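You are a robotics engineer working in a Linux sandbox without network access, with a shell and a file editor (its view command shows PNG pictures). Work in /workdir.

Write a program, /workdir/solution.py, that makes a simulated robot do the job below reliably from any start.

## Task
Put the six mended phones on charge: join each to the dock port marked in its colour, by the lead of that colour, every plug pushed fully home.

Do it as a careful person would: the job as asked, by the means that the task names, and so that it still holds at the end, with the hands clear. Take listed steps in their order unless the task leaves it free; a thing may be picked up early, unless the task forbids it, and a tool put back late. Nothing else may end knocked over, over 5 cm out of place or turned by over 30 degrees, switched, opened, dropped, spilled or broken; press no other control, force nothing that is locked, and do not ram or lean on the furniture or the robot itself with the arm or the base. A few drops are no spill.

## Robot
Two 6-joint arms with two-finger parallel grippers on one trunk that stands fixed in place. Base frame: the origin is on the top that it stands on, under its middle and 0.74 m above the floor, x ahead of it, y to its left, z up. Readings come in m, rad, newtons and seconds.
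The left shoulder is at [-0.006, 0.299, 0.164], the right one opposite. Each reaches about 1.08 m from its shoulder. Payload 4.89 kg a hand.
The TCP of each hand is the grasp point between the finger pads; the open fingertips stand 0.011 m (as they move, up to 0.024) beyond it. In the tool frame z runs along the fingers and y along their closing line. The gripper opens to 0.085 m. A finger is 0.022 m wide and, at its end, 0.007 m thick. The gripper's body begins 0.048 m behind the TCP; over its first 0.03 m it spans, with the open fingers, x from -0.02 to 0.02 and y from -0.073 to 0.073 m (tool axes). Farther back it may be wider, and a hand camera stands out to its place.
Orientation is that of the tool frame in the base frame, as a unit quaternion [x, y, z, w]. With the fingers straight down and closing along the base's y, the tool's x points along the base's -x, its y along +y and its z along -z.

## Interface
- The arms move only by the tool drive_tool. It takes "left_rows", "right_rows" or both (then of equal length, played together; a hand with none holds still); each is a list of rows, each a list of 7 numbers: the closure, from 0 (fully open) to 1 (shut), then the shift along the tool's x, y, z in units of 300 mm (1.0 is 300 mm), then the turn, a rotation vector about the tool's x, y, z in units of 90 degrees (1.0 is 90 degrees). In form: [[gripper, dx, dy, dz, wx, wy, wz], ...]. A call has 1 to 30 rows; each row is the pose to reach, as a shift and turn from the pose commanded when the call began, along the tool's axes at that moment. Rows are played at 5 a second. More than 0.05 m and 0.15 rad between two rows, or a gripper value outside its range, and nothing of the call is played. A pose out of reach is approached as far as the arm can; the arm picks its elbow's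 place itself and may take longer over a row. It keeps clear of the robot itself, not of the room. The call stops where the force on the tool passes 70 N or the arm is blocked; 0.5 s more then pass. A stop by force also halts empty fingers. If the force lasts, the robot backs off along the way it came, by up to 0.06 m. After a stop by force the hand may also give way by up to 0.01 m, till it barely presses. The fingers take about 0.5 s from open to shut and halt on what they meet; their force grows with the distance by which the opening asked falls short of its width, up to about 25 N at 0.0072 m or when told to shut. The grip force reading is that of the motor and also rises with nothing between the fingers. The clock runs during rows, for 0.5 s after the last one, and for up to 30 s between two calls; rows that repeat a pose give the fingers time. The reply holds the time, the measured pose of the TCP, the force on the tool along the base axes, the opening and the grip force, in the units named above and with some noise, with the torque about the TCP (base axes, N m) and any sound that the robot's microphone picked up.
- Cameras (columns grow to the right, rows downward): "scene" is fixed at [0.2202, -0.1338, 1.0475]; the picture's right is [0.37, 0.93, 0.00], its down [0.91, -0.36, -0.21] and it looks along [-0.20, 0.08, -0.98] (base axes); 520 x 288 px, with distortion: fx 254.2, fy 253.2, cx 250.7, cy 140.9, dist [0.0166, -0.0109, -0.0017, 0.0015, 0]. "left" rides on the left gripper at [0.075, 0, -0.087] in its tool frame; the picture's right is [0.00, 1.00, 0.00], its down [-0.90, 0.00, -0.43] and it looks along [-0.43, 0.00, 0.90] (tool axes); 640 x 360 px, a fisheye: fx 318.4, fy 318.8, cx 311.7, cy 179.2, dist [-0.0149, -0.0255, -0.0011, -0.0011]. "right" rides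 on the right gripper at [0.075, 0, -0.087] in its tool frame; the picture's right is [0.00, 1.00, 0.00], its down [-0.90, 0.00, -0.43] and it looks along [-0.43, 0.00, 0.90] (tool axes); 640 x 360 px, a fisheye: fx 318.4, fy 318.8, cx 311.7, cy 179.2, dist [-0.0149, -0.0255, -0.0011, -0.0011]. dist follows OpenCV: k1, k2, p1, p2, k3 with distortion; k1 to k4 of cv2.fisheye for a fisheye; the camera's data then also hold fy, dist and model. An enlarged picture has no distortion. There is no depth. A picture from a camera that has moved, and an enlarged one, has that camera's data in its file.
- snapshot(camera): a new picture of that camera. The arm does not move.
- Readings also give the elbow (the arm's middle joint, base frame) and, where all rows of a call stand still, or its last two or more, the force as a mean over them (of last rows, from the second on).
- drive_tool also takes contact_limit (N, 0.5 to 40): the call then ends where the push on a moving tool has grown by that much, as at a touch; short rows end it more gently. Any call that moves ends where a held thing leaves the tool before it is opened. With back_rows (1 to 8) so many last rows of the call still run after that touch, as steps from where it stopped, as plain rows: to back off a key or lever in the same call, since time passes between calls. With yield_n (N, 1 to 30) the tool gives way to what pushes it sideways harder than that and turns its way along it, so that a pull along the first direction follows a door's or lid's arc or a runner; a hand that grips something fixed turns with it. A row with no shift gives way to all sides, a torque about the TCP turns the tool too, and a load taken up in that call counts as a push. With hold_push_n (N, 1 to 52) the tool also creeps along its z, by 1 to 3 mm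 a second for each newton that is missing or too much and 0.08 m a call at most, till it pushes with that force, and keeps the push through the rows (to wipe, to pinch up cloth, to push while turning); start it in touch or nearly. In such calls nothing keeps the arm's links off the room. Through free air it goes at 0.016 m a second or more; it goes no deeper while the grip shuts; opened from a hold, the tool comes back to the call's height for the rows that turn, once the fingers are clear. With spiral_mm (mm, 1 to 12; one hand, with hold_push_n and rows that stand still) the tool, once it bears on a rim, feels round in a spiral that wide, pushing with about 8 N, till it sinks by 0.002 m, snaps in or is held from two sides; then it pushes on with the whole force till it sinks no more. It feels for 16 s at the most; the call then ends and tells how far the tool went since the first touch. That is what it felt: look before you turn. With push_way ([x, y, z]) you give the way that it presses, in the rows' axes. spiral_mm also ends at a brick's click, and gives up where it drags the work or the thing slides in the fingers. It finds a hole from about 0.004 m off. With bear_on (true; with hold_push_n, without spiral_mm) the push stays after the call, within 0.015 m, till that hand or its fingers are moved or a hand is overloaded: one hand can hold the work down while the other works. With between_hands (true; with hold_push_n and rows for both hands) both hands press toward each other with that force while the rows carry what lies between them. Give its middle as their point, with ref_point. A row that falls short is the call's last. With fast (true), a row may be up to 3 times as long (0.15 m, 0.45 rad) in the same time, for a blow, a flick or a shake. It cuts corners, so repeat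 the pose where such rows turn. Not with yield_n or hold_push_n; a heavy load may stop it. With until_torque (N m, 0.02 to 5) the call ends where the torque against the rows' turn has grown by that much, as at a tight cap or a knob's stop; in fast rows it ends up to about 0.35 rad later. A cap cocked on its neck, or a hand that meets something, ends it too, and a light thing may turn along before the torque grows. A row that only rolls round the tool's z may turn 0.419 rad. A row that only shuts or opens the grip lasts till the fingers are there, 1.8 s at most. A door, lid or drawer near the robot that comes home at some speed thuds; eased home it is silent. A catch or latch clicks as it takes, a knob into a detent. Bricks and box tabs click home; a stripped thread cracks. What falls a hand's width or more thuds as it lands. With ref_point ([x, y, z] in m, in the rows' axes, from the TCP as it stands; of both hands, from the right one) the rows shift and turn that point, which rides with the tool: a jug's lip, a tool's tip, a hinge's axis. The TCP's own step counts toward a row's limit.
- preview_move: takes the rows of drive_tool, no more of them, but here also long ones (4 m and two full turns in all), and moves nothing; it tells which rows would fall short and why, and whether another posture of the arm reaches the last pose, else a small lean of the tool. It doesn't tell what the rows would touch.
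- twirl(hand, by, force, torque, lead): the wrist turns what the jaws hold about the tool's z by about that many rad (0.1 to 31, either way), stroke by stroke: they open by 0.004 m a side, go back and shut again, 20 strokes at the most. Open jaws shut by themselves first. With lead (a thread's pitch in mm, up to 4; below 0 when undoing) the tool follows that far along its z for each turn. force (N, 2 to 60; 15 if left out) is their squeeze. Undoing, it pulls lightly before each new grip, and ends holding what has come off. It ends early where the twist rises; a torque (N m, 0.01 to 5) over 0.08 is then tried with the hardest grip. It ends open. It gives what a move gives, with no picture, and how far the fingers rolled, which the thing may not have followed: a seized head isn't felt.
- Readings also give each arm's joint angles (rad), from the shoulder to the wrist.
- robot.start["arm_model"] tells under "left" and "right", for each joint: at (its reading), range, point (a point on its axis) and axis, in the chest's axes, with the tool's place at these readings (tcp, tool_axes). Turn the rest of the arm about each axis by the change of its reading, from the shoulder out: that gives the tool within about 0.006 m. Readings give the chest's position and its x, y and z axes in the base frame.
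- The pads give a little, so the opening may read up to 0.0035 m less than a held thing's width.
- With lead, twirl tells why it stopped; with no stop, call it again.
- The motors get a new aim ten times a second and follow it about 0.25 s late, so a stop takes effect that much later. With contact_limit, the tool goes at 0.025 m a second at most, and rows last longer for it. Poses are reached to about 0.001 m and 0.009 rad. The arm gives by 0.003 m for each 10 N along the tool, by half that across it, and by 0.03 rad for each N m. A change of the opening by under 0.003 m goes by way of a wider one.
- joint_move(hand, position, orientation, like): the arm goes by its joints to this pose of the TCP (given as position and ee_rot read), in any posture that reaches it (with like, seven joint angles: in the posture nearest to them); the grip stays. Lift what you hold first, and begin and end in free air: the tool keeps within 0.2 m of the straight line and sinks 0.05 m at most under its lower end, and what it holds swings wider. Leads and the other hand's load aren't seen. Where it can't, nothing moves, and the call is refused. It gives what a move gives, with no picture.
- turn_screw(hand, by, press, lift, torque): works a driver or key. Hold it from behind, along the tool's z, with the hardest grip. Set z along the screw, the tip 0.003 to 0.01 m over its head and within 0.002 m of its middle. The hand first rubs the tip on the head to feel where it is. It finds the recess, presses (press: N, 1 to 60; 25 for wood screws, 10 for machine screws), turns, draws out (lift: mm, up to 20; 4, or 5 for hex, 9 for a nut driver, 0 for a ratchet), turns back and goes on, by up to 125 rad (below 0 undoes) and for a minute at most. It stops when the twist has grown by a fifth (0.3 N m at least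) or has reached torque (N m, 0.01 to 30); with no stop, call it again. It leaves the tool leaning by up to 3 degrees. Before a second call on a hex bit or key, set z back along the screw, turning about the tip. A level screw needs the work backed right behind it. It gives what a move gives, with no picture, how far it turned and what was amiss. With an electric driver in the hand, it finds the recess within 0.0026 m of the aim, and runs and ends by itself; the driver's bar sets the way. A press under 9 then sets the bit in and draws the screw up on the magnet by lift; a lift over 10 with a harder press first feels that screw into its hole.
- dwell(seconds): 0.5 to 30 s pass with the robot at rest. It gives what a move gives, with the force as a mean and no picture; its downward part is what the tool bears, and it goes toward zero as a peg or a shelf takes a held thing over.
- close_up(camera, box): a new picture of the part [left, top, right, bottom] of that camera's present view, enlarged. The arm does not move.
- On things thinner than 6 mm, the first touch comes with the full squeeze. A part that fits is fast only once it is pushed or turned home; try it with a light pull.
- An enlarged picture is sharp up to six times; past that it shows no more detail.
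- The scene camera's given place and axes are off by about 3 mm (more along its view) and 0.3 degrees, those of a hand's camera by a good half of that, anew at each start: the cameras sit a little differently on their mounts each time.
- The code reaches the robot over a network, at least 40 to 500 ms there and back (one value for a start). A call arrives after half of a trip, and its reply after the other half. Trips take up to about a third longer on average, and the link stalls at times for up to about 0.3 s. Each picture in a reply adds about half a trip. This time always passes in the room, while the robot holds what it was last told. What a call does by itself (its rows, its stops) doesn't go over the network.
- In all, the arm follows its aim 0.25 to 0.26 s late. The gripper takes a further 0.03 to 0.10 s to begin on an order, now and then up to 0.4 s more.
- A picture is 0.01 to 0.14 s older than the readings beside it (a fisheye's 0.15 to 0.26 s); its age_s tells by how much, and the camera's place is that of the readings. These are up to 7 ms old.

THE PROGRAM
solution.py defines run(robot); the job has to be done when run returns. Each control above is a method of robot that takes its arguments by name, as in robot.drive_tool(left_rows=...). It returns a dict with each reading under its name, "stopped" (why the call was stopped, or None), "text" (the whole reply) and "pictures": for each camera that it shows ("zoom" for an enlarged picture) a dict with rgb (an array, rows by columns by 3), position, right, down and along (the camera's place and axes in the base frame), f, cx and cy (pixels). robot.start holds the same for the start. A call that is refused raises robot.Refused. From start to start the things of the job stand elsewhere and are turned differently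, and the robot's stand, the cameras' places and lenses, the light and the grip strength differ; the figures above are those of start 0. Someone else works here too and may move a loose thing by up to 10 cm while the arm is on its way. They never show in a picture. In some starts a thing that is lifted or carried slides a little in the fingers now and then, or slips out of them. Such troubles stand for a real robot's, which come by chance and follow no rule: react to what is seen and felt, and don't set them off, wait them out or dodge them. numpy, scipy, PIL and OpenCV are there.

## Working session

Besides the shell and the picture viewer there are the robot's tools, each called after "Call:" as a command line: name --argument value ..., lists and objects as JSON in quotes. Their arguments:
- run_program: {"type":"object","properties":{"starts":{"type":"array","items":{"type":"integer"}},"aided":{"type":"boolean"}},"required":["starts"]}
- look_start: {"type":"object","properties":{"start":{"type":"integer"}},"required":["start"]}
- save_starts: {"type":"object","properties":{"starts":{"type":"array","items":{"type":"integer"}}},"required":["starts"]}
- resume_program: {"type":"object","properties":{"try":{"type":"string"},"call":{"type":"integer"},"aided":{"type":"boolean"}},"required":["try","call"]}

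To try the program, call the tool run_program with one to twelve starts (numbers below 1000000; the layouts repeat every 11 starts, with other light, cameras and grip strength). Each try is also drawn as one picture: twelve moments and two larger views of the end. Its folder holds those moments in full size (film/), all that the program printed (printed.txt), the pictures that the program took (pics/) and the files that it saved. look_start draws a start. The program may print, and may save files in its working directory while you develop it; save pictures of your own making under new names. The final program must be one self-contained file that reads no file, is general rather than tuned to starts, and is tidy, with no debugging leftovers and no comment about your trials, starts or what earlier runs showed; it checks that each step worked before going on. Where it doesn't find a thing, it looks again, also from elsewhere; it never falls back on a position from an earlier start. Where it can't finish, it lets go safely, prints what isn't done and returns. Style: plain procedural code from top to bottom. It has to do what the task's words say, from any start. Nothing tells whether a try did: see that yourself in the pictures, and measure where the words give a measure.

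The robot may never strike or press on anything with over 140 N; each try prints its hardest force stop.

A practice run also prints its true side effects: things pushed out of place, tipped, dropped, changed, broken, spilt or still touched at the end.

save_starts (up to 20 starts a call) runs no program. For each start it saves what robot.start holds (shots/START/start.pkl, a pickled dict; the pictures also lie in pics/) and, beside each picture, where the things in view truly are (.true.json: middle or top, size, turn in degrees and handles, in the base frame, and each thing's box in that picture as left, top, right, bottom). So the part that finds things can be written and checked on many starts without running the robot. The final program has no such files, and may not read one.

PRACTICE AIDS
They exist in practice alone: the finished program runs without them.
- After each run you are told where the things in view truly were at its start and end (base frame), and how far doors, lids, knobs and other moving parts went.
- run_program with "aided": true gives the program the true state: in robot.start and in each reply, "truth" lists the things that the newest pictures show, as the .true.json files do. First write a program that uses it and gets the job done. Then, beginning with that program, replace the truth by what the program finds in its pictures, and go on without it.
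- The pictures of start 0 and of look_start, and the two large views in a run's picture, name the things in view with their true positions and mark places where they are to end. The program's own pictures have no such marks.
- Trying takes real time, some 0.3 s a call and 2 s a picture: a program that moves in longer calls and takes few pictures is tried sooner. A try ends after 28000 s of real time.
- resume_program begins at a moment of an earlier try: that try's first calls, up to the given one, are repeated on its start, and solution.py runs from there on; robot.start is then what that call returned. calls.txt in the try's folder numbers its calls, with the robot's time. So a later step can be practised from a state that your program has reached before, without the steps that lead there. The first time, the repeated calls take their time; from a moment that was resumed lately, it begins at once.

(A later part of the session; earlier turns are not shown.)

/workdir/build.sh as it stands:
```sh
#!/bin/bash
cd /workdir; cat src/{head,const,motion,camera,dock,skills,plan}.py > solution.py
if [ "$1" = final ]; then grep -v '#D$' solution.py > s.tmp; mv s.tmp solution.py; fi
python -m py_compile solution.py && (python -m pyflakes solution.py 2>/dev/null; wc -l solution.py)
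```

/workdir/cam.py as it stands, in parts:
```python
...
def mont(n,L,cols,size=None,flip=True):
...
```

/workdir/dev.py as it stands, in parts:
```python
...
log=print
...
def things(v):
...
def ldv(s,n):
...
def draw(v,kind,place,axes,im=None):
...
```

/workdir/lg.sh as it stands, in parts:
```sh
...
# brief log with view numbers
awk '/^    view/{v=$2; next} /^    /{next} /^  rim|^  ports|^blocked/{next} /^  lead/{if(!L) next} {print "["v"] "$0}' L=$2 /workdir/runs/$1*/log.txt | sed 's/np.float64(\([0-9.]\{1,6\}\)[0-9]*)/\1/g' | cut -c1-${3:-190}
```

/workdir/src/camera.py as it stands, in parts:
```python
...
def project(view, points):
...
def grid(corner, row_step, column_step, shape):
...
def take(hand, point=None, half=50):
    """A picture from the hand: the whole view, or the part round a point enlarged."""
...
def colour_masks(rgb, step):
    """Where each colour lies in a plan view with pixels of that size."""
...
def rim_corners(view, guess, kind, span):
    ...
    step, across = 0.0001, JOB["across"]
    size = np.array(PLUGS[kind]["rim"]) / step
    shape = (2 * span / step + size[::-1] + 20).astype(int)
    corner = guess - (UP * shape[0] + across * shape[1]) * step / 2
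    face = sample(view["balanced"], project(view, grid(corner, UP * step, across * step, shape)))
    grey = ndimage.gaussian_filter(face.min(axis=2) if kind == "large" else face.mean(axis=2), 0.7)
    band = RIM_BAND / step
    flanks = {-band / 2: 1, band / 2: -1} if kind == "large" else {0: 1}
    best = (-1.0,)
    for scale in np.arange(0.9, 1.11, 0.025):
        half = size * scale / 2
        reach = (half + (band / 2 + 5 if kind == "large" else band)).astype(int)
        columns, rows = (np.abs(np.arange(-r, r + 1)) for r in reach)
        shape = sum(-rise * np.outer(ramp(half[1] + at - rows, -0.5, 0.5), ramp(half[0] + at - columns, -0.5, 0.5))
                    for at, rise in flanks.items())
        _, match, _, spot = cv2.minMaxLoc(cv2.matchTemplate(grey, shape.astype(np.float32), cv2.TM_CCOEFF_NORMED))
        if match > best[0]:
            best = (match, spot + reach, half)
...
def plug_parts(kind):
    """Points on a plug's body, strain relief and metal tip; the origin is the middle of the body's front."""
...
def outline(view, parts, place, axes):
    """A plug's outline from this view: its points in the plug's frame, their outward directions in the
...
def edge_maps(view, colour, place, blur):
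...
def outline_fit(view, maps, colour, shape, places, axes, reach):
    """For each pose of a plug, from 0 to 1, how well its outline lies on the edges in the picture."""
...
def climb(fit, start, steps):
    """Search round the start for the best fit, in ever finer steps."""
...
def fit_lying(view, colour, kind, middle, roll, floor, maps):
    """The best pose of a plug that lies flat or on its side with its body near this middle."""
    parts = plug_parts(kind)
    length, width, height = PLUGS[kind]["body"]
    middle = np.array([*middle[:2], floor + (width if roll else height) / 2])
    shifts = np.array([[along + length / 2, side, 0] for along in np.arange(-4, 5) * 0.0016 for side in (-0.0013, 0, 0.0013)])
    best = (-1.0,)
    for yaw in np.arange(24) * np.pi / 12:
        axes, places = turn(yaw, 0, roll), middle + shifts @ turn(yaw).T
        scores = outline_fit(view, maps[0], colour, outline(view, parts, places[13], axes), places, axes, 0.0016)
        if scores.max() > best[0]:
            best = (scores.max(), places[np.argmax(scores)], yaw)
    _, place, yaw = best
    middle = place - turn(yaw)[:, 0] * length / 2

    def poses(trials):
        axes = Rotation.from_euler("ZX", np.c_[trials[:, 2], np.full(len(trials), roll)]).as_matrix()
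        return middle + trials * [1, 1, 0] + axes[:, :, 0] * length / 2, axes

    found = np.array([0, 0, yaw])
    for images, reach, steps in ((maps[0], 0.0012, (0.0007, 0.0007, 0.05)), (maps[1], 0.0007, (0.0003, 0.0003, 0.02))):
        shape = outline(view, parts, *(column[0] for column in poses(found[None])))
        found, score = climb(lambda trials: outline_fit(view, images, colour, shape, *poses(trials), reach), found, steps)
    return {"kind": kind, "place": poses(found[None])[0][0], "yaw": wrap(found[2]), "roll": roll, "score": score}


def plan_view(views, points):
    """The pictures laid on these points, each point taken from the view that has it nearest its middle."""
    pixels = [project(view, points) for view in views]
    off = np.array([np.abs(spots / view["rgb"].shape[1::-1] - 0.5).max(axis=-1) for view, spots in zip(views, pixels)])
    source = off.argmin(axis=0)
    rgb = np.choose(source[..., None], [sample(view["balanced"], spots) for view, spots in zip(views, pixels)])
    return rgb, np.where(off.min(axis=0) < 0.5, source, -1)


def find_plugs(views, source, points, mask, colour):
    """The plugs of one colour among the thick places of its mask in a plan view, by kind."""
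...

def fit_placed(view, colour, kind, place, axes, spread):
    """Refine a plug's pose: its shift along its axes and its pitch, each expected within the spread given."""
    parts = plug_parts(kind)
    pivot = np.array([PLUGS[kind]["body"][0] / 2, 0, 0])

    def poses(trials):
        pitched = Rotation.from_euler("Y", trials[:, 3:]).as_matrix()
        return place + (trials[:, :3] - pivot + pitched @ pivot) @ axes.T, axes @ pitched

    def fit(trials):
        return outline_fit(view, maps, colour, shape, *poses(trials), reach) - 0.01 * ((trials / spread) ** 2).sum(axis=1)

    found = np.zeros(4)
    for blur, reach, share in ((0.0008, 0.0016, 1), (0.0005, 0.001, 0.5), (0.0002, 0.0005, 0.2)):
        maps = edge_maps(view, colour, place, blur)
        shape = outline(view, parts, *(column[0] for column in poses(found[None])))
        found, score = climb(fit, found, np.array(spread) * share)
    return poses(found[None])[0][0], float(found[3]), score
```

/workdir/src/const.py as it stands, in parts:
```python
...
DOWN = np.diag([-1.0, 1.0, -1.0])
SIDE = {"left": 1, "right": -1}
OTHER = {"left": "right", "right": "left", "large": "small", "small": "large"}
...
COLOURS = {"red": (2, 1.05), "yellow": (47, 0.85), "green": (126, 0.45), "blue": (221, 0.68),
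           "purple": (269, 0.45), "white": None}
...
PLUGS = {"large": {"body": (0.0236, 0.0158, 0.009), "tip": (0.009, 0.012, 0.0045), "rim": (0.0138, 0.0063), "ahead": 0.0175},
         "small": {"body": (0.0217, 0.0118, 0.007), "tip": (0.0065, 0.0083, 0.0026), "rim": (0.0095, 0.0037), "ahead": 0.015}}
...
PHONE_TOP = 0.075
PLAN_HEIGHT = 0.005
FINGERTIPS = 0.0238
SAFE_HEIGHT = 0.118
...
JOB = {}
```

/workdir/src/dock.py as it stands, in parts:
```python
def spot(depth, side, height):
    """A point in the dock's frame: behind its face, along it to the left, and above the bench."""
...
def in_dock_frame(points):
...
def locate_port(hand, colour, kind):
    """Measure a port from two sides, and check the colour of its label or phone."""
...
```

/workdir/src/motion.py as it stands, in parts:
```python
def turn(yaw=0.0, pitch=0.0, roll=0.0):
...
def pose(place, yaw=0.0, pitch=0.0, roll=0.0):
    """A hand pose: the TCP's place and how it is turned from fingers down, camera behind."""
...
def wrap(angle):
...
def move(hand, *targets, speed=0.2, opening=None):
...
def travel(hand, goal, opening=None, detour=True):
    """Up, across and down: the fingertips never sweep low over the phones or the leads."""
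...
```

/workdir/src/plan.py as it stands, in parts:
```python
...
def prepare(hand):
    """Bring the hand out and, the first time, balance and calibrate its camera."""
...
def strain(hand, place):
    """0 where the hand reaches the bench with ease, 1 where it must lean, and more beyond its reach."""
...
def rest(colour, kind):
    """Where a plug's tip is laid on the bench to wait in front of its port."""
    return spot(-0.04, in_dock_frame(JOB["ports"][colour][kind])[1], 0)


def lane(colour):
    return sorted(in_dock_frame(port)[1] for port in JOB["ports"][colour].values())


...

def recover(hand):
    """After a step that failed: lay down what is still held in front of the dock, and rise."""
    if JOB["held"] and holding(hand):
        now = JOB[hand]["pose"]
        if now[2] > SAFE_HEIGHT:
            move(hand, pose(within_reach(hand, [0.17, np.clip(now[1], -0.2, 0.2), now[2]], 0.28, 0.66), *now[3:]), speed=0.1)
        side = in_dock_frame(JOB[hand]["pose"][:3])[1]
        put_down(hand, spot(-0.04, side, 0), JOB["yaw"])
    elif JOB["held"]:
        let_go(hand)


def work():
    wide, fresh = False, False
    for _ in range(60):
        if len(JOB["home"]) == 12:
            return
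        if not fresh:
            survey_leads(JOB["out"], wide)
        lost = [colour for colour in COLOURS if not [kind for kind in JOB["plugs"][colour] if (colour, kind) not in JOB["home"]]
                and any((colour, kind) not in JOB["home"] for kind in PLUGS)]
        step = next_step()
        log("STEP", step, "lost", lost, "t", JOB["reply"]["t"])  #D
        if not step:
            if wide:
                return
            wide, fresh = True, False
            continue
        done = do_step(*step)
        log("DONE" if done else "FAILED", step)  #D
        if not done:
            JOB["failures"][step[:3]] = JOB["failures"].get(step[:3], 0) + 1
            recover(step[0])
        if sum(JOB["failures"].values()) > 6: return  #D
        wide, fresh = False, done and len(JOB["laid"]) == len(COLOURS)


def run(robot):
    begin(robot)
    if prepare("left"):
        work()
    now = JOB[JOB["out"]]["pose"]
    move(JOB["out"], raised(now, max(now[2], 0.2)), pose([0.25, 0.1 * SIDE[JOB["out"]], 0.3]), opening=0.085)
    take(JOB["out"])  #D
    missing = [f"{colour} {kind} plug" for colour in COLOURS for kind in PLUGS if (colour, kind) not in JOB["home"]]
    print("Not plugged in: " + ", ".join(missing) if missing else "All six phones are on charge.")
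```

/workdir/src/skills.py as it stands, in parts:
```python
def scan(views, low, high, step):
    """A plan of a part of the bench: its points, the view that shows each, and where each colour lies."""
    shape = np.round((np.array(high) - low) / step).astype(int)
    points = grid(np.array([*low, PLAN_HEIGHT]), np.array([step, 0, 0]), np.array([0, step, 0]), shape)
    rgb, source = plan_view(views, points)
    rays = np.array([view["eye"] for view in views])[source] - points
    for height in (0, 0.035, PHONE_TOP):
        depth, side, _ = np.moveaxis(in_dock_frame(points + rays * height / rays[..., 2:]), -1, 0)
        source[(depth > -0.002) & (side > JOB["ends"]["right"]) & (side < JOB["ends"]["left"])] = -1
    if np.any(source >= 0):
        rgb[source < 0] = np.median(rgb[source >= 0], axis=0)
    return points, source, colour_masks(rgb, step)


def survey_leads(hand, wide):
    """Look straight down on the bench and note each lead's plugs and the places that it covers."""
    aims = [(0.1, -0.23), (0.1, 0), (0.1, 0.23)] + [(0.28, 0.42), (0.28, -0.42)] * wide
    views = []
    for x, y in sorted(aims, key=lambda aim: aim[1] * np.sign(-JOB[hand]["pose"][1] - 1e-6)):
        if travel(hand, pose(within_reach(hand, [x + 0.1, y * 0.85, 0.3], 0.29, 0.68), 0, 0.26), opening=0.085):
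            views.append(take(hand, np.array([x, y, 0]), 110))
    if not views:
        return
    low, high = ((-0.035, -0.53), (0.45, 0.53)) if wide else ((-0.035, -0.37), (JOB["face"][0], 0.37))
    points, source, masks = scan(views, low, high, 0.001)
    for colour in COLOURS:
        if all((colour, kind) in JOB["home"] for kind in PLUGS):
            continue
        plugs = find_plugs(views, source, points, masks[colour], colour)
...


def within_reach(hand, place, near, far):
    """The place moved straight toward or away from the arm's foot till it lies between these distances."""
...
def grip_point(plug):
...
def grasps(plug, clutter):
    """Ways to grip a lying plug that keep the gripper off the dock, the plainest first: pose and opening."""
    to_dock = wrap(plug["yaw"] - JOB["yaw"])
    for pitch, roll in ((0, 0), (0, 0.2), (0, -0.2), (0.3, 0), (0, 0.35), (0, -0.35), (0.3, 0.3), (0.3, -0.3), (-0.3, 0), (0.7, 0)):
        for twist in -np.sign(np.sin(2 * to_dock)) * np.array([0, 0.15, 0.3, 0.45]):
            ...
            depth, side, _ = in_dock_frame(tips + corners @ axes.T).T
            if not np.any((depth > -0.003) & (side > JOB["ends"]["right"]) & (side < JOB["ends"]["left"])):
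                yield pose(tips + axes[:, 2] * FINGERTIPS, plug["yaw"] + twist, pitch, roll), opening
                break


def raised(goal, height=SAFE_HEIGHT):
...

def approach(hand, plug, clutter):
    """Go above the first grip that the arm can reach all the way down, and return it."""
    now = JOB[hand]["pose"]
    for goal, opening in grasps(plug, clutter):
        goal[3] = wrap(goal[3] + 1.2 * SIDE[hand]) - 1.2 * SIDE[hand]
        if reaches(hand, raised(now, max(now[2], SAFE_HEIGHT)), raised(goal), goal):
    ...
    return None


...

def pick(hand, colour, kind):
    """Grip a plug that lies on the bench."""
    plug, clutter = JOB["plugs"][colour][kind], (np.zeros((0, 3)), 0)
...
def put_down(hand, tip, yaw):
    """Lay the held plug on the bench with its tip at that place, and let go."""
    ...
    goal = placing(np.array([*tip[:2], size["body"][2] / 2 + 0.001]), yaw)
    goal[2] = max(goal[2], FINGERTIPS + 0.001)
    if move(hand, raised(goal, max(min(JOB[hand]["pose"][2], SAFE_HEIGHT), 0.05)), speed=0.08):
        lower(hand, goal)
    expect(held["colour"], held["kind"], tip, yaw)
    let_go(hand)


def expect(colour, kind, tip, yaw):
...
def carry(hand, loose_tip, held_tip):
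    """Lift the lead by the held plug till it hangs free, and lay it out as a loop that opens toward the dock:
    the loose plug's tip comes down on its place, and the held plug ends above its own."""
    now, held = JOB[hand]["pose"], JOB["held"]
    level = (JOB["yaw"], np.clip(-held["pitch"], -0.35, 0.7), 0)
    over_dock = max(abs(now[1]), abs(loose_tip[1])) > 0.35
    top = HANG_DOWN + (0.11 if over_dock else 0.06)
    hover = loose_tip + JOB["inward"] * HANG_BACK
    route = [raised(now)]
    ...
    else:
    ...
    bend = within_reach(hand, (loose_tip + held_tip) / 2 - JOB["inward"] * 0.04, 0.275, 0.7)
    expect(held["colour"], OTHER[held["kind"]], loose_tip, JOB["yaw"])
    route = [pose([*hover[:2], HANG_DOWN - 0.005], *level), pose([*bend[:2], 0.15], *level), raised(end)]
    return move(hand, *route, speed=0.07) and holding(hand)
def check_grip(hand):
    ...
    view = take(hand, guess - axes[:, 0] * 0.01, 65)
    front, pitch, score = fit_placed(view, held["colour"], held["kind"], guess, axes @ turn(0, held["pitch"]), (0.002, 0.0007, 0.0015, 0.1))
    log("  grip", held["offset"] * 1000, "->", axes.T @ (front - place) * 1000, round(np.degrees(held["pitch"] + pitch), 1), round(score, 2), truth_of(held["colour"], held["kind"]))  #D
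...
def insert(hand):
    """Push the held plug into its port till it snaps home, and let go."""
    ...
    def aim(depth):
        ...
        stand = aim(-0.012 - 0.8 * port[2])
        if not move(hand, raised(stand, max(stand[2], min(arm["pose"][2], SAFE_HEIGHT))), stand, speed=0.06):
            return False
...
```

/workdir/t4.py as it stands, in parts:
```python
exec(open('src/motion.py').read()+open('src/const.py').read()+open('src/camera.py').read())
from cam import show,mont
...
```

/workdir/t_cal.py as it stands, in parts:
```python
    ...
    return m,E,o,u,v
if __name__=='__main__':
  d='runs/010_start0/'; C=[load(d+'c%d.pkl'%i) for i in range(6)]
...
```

View /workdir/v/a.png

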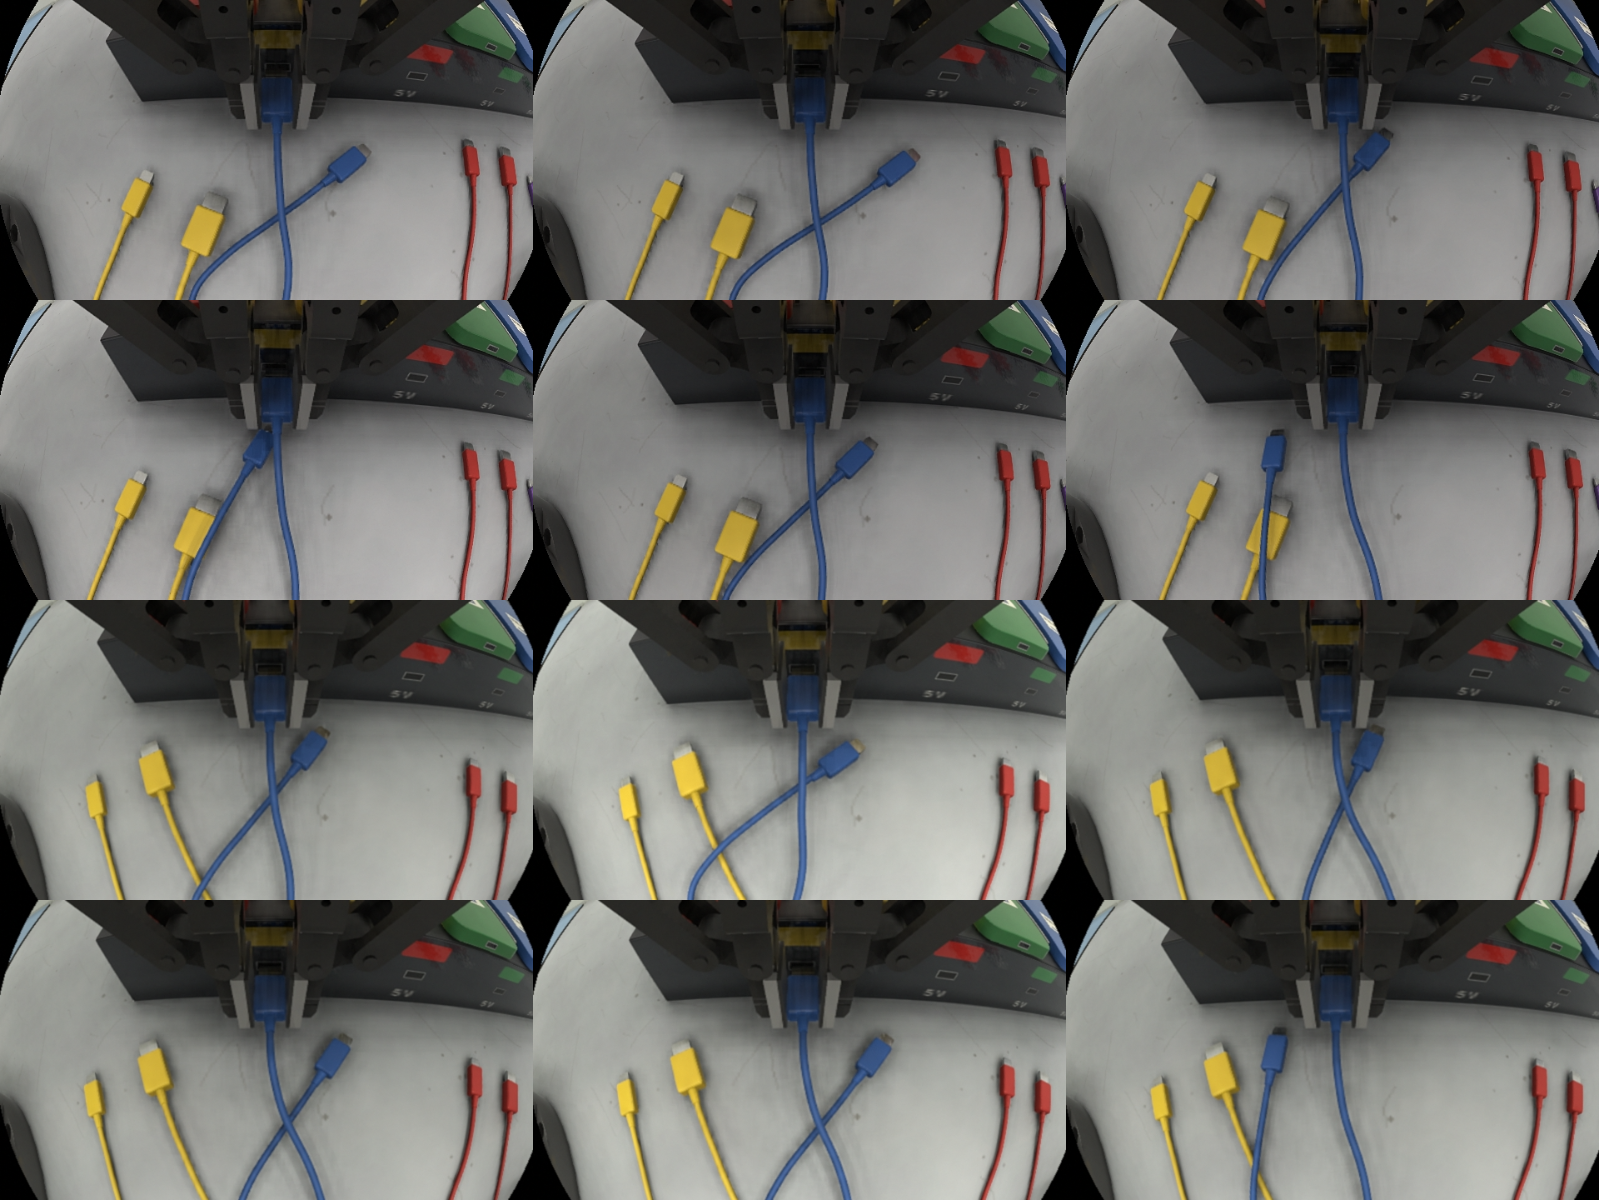

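```bash
cd /workdir; python - <<'E'
s=open('src/camera.py').read()
a=s.index("    best = (-1.0,)\n    for yaw in np.arange(24)"); b=s.index("def plan_view")
s=s[:a]+'''    rough = []
    for yaw in np.arange(24) * np.pi / 12:
        axes, places = turn(yaw, 0, roll), middle + shifts @ turn(yaw).T
        scores = outline_fit(view, maps[0], colour, outline(view, parts, places[13], axes), places, axes, 0.0016)
        rough.append((scores.max(), yaw, places[np.argmax(scores)] - axes[:, 0] * length / 2))
    first = max(rough)
    fits = []

    def poses(trials):
        axes = Rotation.from_euler("ZX", np.c_[trials[:, 2], np.full(len(trials), roll)]).as_matrix()
        return middle + trials * [1, 1, 0] + axes[:, :, 0] * length / 2, axes

    for _, yaw, middle in (first, max(other for other in rough if np.cos(other[1] - first[1]) < 0)):
        found = np.array([0, 0, yaw])
        for images, reach, steps in ((maps[0], 0.0012, (0.0007, 0.0007, 0.05)), (maps[1], 0.0007, (0.0003, 0.0003, 0.02))):
            shape = outline(view, parts, *(column[0] for column in poses(found[None])))
            found, score = climb(lambda trials: outline_fit(view, images, colour, shape, *poses(trials), reach), found, steps)
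        fits.append({"kind": kind, "place": poses(found[None])[0][0], "yaw": wrap(found[2]), "roll": roll, "score": score})
    return max(fits, key=lambda fit: fit["score"])


'''+s[b:]
a=s.index("    found = np.zeros(4)")
s=s[:a]+'''    levels = [(edge_maps(view, colour, place, blur), reach, share)
              for blur, reach, share in ((0.0008, 0.0016, 1), (0.0004, 0.0009, 0.5), (0.0002, 0.0005, 0.25))]
    fits = []
    for first in range(len(levels)):
        found = np.zeros(4)
        for maps, reach, share in levels[first:]:
            shape = outline(view, parts, *(column[0] for column in poses(found[None])))
            found, score = climb(fit, found, np.array(spread) * share)
        fits.append((poses(found[None])[0][0], float(found[3]), score))
    return max(fits, key=lambda found: found[2])
'''
s=s.replace("def fit_placed(view, colour, kind, place, axes, spread):","def fit_placed(view, colour, kind, place, axes, spread, squeeze=0.0):")
s=s.replace('''    parts = plug_parts(kind)
    pivot''','''    body, relief, tip = plug_parts(kind)
    parts = (body * [1, 1 - squeeze / PLUGS[kind]["body"][1], 1], relief, tip)
    pivot''')
open('src/camera.py','w').write(s)
E
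cat > t9.py <<'E'
from dev import *
import re,sys
def grips(run):
    d=glob.glob('runs/'+run+'*')[0]; n=0; out=[]
    for l in open(d+'/log.txt'):
        if l.startswith('    view'): n=int(l.split()[1])
        if l.startswith('STEP') and 'None' not in l: st=eval(l[5:l.index(')')+1])
        if l.startswith('  grip'): out.append((run,n,st[1],st[2],np.array(l[l.index('[')+1:l.index(']')].split(),float)/1000))
    return out
if __name__=='__main__':
  G=grips('016_start0')+grips('016_start3')
  for sq in (0,0.0003,0.0005):
    R=[];L=[]
    for run,n,col,kind,off in G:
        v=ldv(run,n); H=v['tool']@DOWN
        p,pitch,sc=fit_placed(v,col,kind,v['tcp']+H@off,H,(0.002,0.0007,0.0015,0.1),sq)
        T=things(v).get(col+' '+kind+' plug'); A=H@turn(0,pitch); b,tp=PLUGS[kind]['body'][0],PLUGS[kind]['tip'][0]
        R.append([*(H.T@(p-v['tcp'])-off)*1000,np.degrees(pitch),90-T['tilt'],sc,*((p+A[:,0]*(tp-b-0.008)/2-T['centre'])*1000)])
        if sq==0.0003: print(col,kind,np.round(R[-1],1)); L.append(draw(v,kind,p,A))
    print(sq,np.mean(R,0).round(2),np.std(R,0).round(2))
    if L: mont('a',L,5,(320,320))
  for n in (54,55,56):
    v=ldv('016_start0',n); P=grid(np.array([0.07,-0.29,0.005]),np.array([.0005,0,0]),np.array([0,.0005,0]),(160,160)); t0=time.time()
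    rgb,src=plan_view([v],P); print(find_plugs([v],src,P,colour_masks(rgb,.0005)['white'],'white').get('large'),time.time()-t0)
E
python t9.py
```

```text
0 [ 0.75  0.17 -1.32  0.8  -0.23  0.76  1.   -0.   -1.68] [0.64 0.67 0.9  2.65 2.64 0.04 1.11 0.58 0.51]
yellow large [ 0.  -0.4 -0.9  2.4 -1.   0.7  1.1 -0.1 -0.6]
red large [ 0.4 -0.2 -1.5  2.7  1.   0.8  2.  -0.7 -1. ]
green large [ 2.  -0.2 -2.6  2.1  0.   0.8  2.9 -0.4 -2.4]
blue large [-0.   1.  -1.2  3.6  4.   0.8 -0.7  0.6 -1. ]
white large [ 0.4  1.2 -0.3  0.   0.   0.7 -0.7  0.7 -0.7]
green small [-0.1  1.  -0.3  1.7  0.   0.8 -0.7  0.4 -0.7]
blue small [-0.3  0.9  1.3 -5.9 -7.   0.8 -0.2  1.2 -1.3]
red small [ 0.6 -0.5 -1.1  5.2  3.   0.8  2.2 -0.3 -1. ]
yellow large [ 0.9 -1.1 -0.5  0.6  0.   0.7  0.6 -1.1 -0.7]
red large [-0.4 -0.5 -0.5 -1.9 -3.   0.8  0.5 -0.3 -0.8]
green large [ 0.9  0.2 -1.2  1.9 -1.   0.8  0.1  0.  -1.4]
blue large [-0.   0.3 -1.5  3.2  2.   0.8  0.4  0.  -1.8]
white large [-0.2  0.5 -0.4 -0.6 -1.   0.8 -0.1 -0.  -0.9]
0.0003 [ 0.32  0.17 -0.8   1.15 -0.23  0.77  0.57 -0.01 -1.09] [0.63 0.68 0.87 2.7  2.64 0.03 1.13 0.59 0.49]
0.0005 [ 0.07  0.19 -0.53  1.54 -0.23  0.77  0.32  0.01 -0.74] [0.58 0.69 0.85 2.79 2.64 0.03 1.12 0.59 0.49]
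       white {'large': [([0.124, -0.248], 0.91, 0)], 'small': [([0.123, -0.245], 0.59, 0)]}
{'kind': 'large', 'place': array([ 0.1237, -0.2478,  0.0045]), 'yaw': np.float64(0.43059877559829873), 'roll': 0.0, 'score': np.float64(0.9091273805390357)} 0.145399808883667
       white {'large': [([0.125, -0.248], 0.97, 0)], 'small': [([0.122, -0.247], 0.66, 0)]}
{'kind': 'large', 'place': array([ 0.1251, -0.2478,  0.0045]), 'yaw': np.float64(0.44159877559829885), 'roll': 0.0, 'score': np.float64(0.9730986160737972)} 0.1669771671295166
       white {'large': [([0.124, -0.248], 0.91, 0)], 'small': [([0.123, -0.245], 0.59, 0)]}
{'kind': 'large', 'place': array([ 0.1236, -0.2478,  0.0045]), 'yaw': np.float64(0.42559877559829884), 'roll': 0.0, 'score': np.float64(0.9135070754367013)} 0.142897367477417
```

```bash
cd /workdir; python - <<'E'
s=open('src/skills.py').read()
def rep(a,b):
    global s
    assert a in s,a
    s=s.replace(a,b)
a=s.index("    rays = np.array"); b=s.index("    if np.any(source >= 0):")
s=s[:a]+'''    rays = np.array([view["eye"] for view in views])[source] - points

    def passing(height):
        return np.moveaxis(in_dock_frame(points + rays * (height - PLAN_HEIGHT) / rays[..., 2:]), -1, 0)[:2]

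    for depth, side in map(passing, (0, 0.035, PHONE_TOP)):
        source[(depth > -0.002) & (side > JOB["ends"]["right"]) & (side < JOB["ends"]["left"])] = -1
    for colour, kind in JOB["home"]:
        port, body = in_dock_frame(JOB["ports"][colour][kind]), PLUGS[kind]["body"]
        depth, side = passing(port[2])
        source[(depth > -body[0] - 0.005) & (np.abs(side - port[1]) < body[1] / 2 + 0.004)] = -1
'''+s[b:]
rep("    return points, source, colour_masks(rgb, step)\n","    return points, source, colour_masks(rgb, step)\n")
a=s.index("def survey_leads"); b=s.index("    low, high = ((")
s=s[:a]+'''def overview(hand, wide=False):
    """Pictures straight down on the bench before the dock and, if wide, beside it."""
    aims = [(0.11, -0.23), (0.11, 0), (0.11, 0.23)] + [(0.28, 0.42), (0.28, -0.42)] * wide
    views = []
    for x, y in sorted(aims, key=lambda aim: aim[1], reverse=bool(JOB[hand]["pose"][1] > 0)):
        if travel(hand, pose(within_reach(hand, [x + 0.09, y * 0.85, 0.3], 0.27, 0.68), 0, 0.26), opening=0.085):
            views.append(take(hand, np.array([x, y, 0]), 110))
    return views


def seat_gap(views, colour, kind):
    """How far a plug stands out from home in these pictures; None if it isn't seen in its port."""
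    port = JOB["ports"][colour][kind]
    view = min(views, key=lambda view: np.abs(project(view, port) / view["rgb"].shape[1::-1] - 0.5).max())
    front, pitch, score = fit_placed(view, colour, kind, port, turn(JOB["yaw"]), (0.003, 0.001, 0.0003, 0.03))
    log("  seat", colour, kind, (front - port) * 1000, round(np.degrees(pitch), 1), round(score, 2))  #D
    return (port - front) @ JOB["inward"] if score > 0.4 else None


def survey_leads(hand, wide):
    """Note each lead's loose plugs and the places that it covers."""
    views = overview(hand, wide)
    if not views:
        return
'''+s[b:]
rep('''    for pitch, roll in ((0, 0), (0, 0.2)''','''    seated = np.array([JOB["ports"][colour][kind] + turn(JOB["yaw"]) @ [-depth, side * PLUGS[kind]["body"][1] / 2, 0.004]
                       for colour, kind in JOB["home"] for depth, side in ((0.008, -1), (0.008, 1), (0.023, -1), (0.023, 1), (0.032, 0))]).reshape(-1, 3)
    for pitch, roll in ((0, 0), (0, 0.2)''')
rep('''            if not np.any((depth > -0.003) & (side > JOB["ends"]["right"]) & (side < JOB["ends"]["left"])):
''','''            along, across, above = np.abs((seated - tips) @ axes).T
            if not np.any((depth > -0.003) & (side > JOB["ends"]["right"]) & (side < JOB["ends"]["left"])) and not np.any(
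                    (along < 0.016) & (across < opening / 2 + np.interp(above, [0.018, 0.045], [0.01, 0.034]))):
''')
rep('''def approach(hand, plug, clutter):
    """Go above the first grip that the arm can reach all the way down, and return it."""
    now = JOB[hand]["pose"]
    for goal, opening in grasps(plug, clutter):
''','''def approach(hand, plug, clutter, skip):
    """Go above the first grip that the arm can reach all the way down, and return it."""
    now = JOB[hand]["pose"]
    ways = list(grasps(plug, clutter))
    for goal, opening in ways[skip:] + ways[:skip]:
''')
rep('''def pick(hand, colour, kind):
    """Grip a plug that lies on the bench."""''','''def pick(hand, colour, kind, skip):
    """Grip a plug that lies on the bench, passing over so many of the plainest ways."""''')
s=s.replace("approach(hand, plug, clutter)\n","approach(hand, plug, clutter, skip)\n")
rep('''    goal[2] = max(goal[2], FINGERTIPS + 0.001)
''','''    goal[2] = max(goal[2], FINGERTIPS + 0.001)
    if held["roll"]:
        goal += pose([0, 0, 0.008], roll=0.7)
''')
rep('''    now, held = JOB[hand]["pose"], JOB["held"]
    level =''','''    now, held = JOB[hand]["pose"], JOB["held"]
    expect(held["colour"], OTHER[held["kind"]], loose_tip, JOB["yaw"])
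    curl = JOB["curl"] * (1 if held["kind"] == "large" else -1)
    loose_tip = loose_tip - JOB["across"] * curl * 0.4 * max(0.07 - (loose_tip - held_tip) @ JOB["across"] * curl, 0)
    level =''')
rep('''    expect(held["colour"], OTHER[held["kind"]], loose_tip, JOB["yaw"])
    route = [pose([*hover''','''    route = [pose([*hover''')
rep('''the loose plug's tip comes down on its place, and the held plug ends above its own."""''','''the loose plug's tip comes down on its place, and the held plug ends above its own. A lead keeps the
    curl that it lay in, which draws the loose plug to one side, so that is put down short of its place."""''')
rep("(0.002, 0.0007, 0.0015, 0.1))","(0.002, 0.0007, 0.0015, 0.1), 0.0005)")
rep('''        if not move(hand, raised(stand, max(stand[2], min(arm["pose"][2], SAFE_HEIGHT))), stand, speed=0.06):''','''        height = max(stand[2], arm["pose"][2], 0.07)
        if not move(hand, raised(arm["pose"], height), raised(stand, height), stand, speed=0.06):''')
open('src/skills.py','w').write(s)

s=open('src/plan.py').read()
a=s.index("def lane(colour)"); b=s.index("def recover")
s=s[:a]+'''def gap(colour):
    """How far the phone's port lies from the dock port, counted toward the side that the leads curl to."""
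    return (JOB["ports"][colour]["small"] - JOB["ports"][colour]["large"]) @ JOB["across"] * JOB["curl"]


def lane(colour):
    """The stretch along the dock that a lead covers when it is laid out."""
    side = in_dock_frame(JOB["ports"][colour]["large"])[1]
    reach = side + JOB["curl"] * np.array([0, 0.045, gap(colour)])
    return reach.min() - 0.012, reach.max() + 0.012


def obstacles(waiting):
    """For each waiting lead, those that lie in its lane, and those with a narrower loop that must be laid first."""
    def lies_in(other, low, high):
        depth, side, _ = JOB["covers"][other].T
        return np.sum((depth > -0.17) & (depth < 0) & (side > low) & (side < high)) > 30

    def nests_in(other, low, high):
        return all(low < in_dock_frame(port)[1] < high for port in JOB["ports"][other].values())

    return [{colour: {other for other in waiting if other != colour and test(other, *lane(colour))} for colour in waiting}
            for test in (lies_in, nests_in)]


def laid_without(lying, first, aside):
    """How many leads can be laid one after another once these are set aside."""
    laid = set()
    for _ in lying:
        laid = {colour for colour in lying if lying[colour] <= laid | aside and first[colour] <= laid}
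    return len(laid)


def effort(hand, colour, kind):
    """How hard it is for this hand to pick that plug and bring it to the dock; 30 or more where it can't."""
    plug = JOB["plugs"][colour].get(kind)
    tried = JOB["failures"].get((hand, colour, kind), 0)
    if not plug or (colour, kind) in JOB["home"] or tried > 3:
        return 99
    port = JOB["ports"][colour][kind if colour in JOB["laid"] else "large"]
    cost = 2 * strain(hand, grip_point(plug)) + 30 * strain(hand, port - JOB["inward"] * 0.045) + 2.5 * tried + 0.6 * (hand != JOB["out"])
    return cost if colour in JOB["laid"] else cost + 2.5 * (kind == "small") + 4 * min(plug.get("clutter", 0), 0.6)


def next_step():
    """The best thing to do next: the hand, the plug, and whether it goes to its port or its lead is set aside.

    All large plugs go in before any small one, since the gripper doesn't fit under a small plug that is home.
    A lead is laid out only where it buries no other, and narrow loops come before the wide ones round them."""
    waiting = [colour for colour in COLOURS if colour not in JOB["laid"]]
    lying, first = obstacles(waiting)
    costs = {(hand, colour, kind): effort(hand, colour, kind) for hand in SIDE for colour in COLOURS for kind in PLUGS}
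    costs = {pick: cost for pick, cost in costs.items() if cost < 30}
    steps = []
    for (hand, colour, kind), cost in costs.items():
        if colour in waiting:
            hindered = len(lying[colour]) + 2 * len(first[colour])
            steps.append((cost + (8 + hindered if hindered else 0), hand, colour, kind, "port"))
        elif kind == "large" or (colour, "large") in JOB["home"]:
            steps.append((cost + 30 * (kind == "small") + 20 * abs(gap(colour)), hand, colour, kind, "port"))
    movable = [[()] + [(pick,) for pick in costs if pick[0] == hand and hand not in JOB["slots"] and pick[1] in waiting
                       and pick[1] not in JOB["slots"].values()] for hand in SIDE]
    aside = max((left + right for left in movable[0] for right in movable[1]),
                key=lambda picks: 10 * laid_without(lying, first, {pick[1] for pick in picks}) - sum(1 + costs[pick] for pick in picks))
    steps += [(costs[pick] + 3, *pick, "aside") for pick in aside]
    log("blocked", lying, first, [(round(float(s[0]), 1), *s[1:]) for s in sorted(steps)[:4]])  #D
    return min(steps)[1:] if steps else None


def do_step(hand, colour, kind, goal):
    plugging = goal == "port" and (kind == "large" or colour in JOB["laid"])
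    if not prepare(hand) or plugging and not locate_port(hand, colour, kind):
        return False
    if not pick(hand, colour, kind, JOB["failures"].get((hand, colour, kind), 0) // 2):
        return False
    JOB["slots"] = {side: lead for side, lead in JOB["slots"].items() if lead != colour}
    if not plugging or JOB["held"]["roll"] and colour not in JOB["laid"]:
        middle = spot(0.145, JOB["ends"][hand] + 0.095 * SIDE[hand], 0) if goal == "aside" else spot(-0.05, np.mean(lane(colour)), 0)
        half = JOB["across"] * JOB["curl"] * (0.022 if kind == "small" else -0.022)
        if not carry(hand, middle - half - JOB["inward"] * 0.03 * (goal == "aside"), middle + half):
            return False
        put_down(hand, middle + half, JOB["yaw"])
        if goal == "aside":
            JOB["slots"][hand] = colour
        return True
    if colour not in JOB["laid"]:
        if not carry(hand, rest(colour, "small"), rest(colour, "large")):
            return False
        JOB["laid"].add(colour)
    if JOB["held"]["roll"] or not insert(hand):
        return False
    JOB["home"].add((colour, kind))
    return True


'''+s[b:]
rep("return spot(-0.04, in_dock_frame","return spot(-0.05, in_dock_frame")
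a=s.index("def work"); b=s.index("def run")
s=s[:a]+'''def note_curl():
    """Which side of its large plug a lead's small plug lies on."""
    sides = [(plugs["small"]["place"] - plugs["large"]["place"]) @ turn(plugs["large"]["yaw"])[:, 1]
             for plugs in JOB["plugs"].values() if len(plugs) == 2]
    JOB["curl"] = -1 if np.sum(np.sign(sides)) < 0 else 1


def lost():
    """The leads with a plug still to go in, but none that has been found."""
    return [colour for colour in COLOURS if (colour, "small") not in JOB["home"]
            and all((colour, kind) in JOB["home"] for kind in JOB["plugs"][colour])]


def work():
    fresh = False
    for _ in range(60):
        if len(JOB["home"]) == 12:
            return
        if not fresh:
            survey_leads(JOB["out"], False)
            if lost():
                survey_leads(JOB["out"], True)
        if "curl" not in JOB:
            note_curl()
        step = next_step()
        log("STEP", step, "lost", lost(), "t", JOB["reply"]["t"])  #D
        if not step:
            return
        done = do_step(*step)
        log("DONE" if done else "FAILED", step)  #D
        if not done:
            JOB["failures"][step[:3]] = JOB["failures"].get(step[:3], 0) + 1
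            recover(step[0])
        if sum(JOB["failures"].values()) > 5: return  #D
        fresh = done and step[2] == "small" and (step[1], "small") in JOB["home"]


'''+s[b:]
rep('''        work()
''','''        work()
        views = overview(JOB["out"])
        for plug in sorted(JOB["home"]):
            seat_gap(views, *plug)
''')
rep('''    take(JOB["out"])  #D
''','')
open('src/plan.py','w').write(s)
E
./build.sh; cat > t10.py <<'E'
# dry run of survey + planner on stored first surveys
from dev import *
import sys
log=lambda *a: print(*a) if a[0] in('blocked',) else None
run=sys.argv[1]; N=[int(x) for x in sys.argv[2:]]
JOB.update(home=set(),laid=set(),slots={},failures={},out='left',plugs={c:{} for c in COLOURS},covers={c:np.zeros((0,3)) for c in COLOURS},left={'foot':np.array([.06,.42])},right={'foot':np.array([.06,-.42])},ends={'left':.306,'right':-.307})
JOB['ports']={c:{'large':np.array([.22,a,.03]),'small':np.array([.22,b,.07])} for c,a,b in (('yellow',.192,.147),('red',.1045,.236),('green',.016,.058),('white',-.072,-.116),('blue',-.16,-.03),('purple',-.248,-.207))}
overview=lambda h,w:[ldv(run,n) for n in N]
t0=time.time(); survey_leads('left',False); print(time.time()-t0); note_curl(); print(JOB['curl'],next_step())
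print(len(list(grasps(JOB['plugs']['green']['large'],(np.zeros((0,3)),0)))))
JOB['home']={('red','large')}; survey_leads('left',False); print(len(list(grasps(JOB['plugs']['green']['large'],(np.zeros((0,3)),0)))))
log=print
V=[ldv('016_start0',n) for n in (91,92,93)]
for c in COLOURS:
    for k in PLUGS: seat_gap(V,c,k)
E
python t10.py 016_start0 7 8 9
```

```text
1087 solution.pyTraceback (most recent call last):
  File "/workdir/t10.py", line 9, in <module>
    t0=time.time(); survey_leads('left',False); print(time.time()-t0); note_curl(); print(JOB['curl'],next_step())
                    ~~~~~~~~~~~~^^^^^^^^^^^^^^
  File "<string>", line 628, in survey_leads
  File "<string>", line 611, in overview
KeyError: 'pose'
```

```bash
cd /workdir; sed -i 's/^overview=/import dev; dev.overview=/; s/^log=lambda/import dev; dev.log=lambda/; s/^log=print/dev.log=print/' t10.py; python t10.py 016_start0 7 8 9
```

```text
2.272230863571167
blocked {'red': {'yellow', 'blue'}, 'yellow': {'blue'}, 'green': {'red'}, 'blue': {'green', 'purple'}, 'purple': {'green', 'white'}, 'white': {'green', 'purple'}} {'red': {'yellow'}, 'yellow': set(), 'green': set(), 'blue': {'white'}, 'purple': set(), 'white': set()} [(3.0, 'left', 'purple', 'large', 'aside'), (3.6, 'right', 'red', 'large', 'aside'), (9.0, 'left', 'green', 'large', 'port'), (9.6, 'right', 'green', 'large', 'port')]
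1 ('left', 'purple', 'large', 'aside')
6
6
  seat red large [-0.9005 -0.325  -0.1512] 0.5 0.45
  seat red small [-1.3125 -0.225  -0.0391] 0.1 0.52
  seat yellow large [-3.5251 -0.925  -0.0661] 0.2 0.31
  seat yellow small [ 1.0875 -0.2875  0.0041] -0.0 -0.0
  seat green large [-1.35   -0.5    -0.0538] 0.0 0.5
  seat green small [-1.1625  1.1875 -0.0194] 0.0 0.51
  seat blue large [-1.6875 -0.1125 -0.0463] 0.0 0.5
  seat blue small [-2.775   2.1625 -0.0325] -0.1 0.47
  seat purple large [ 3.225  -0.025   0.0238] -0.0 0.04
  seat purple small [ 0.975  -0.25    0.0069] 0.0 -0.0
  seat white large [-2.8132 -0.525  -0.1477] 0.6 0.86
  seat white small [-3.15    0.65   -0.0062] -0.1 0.17
```

```bash
cd /workdir; python - <<'E'
s=open('src/camera.py').read()
s=s.replace("spread, squeeze=0.0):","spread, held):")
s=s.replace('''each expected within the spread given."""''','''each expected within the spread given.

    The pads cover the sides of a held plug a little; of a plug in its port the front is left out."""''')
s=s.replace("1 - squeeze / PLUGS","1 - 0.0005 * held / PLUGS")
s=s.replace('''            shape = outline(view, parts, *(column[0] for column in poses(found[None])))
            found, score = climb(fit,''','''            shape = outline(view, parts, *(column[0] for column in poses(found[None])))
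            shape = [column[held | (shape[0][:, 0] < -0.005)] for column in shape]
            found, score = climb(fit,''')
open('src/camera.py','w').write(s)
s=open('src/skills.py').read()
s=s.replace("(0.002, 0.0007, 0.0015, 0.1), 0.0005)","(0.002, 0.0007, 0.0015, 0.1), True)").replace("(0.003, 0.001, 0.0003, 0.03))","(0.003, 0.001, 0.0003, 0.03), False)")
open('src/skills.py','w').write(s)
E
python t10.py 016_start0 7 8 9 | tail -12; ./build.sh
```

```text
  seat red large [-0.8253 -0.3125 -0.0871] 0.4 0.57
  seat red small [-1.2001 -0.2    -0.0557] 0.2 0.67
  seat yellow large [-3.15   -1.25    0.0075] 0.0 0.25
  seat yellow small [-0.15  -0.025  0.   ] 0.0 -0.0
  seat green large [-1.425  -0.4875  0.017 ] -0.1 0.64
  seat green small [-1.05    1.1625  0.0144] 0.0 0.67
  seat blue large [-0.975  -0.0875 -0.0358] 0.1 0.63
  seat blue small [-2.3251  2.2375  0.0223] -0.2 0.61
  seat purple large [ 1.725  -0.1     0.0163] -0.0 -0.0
  seat purple small [ 0.45   -0.0625  0.    ] 0.0 0.0
  seat white large [-2.2126 -0.6    -0.0586] 0.2 0.89
  seat white small [-0.15    0.4375 -0.0069] -0.0 0.04
1090 solution.py
```

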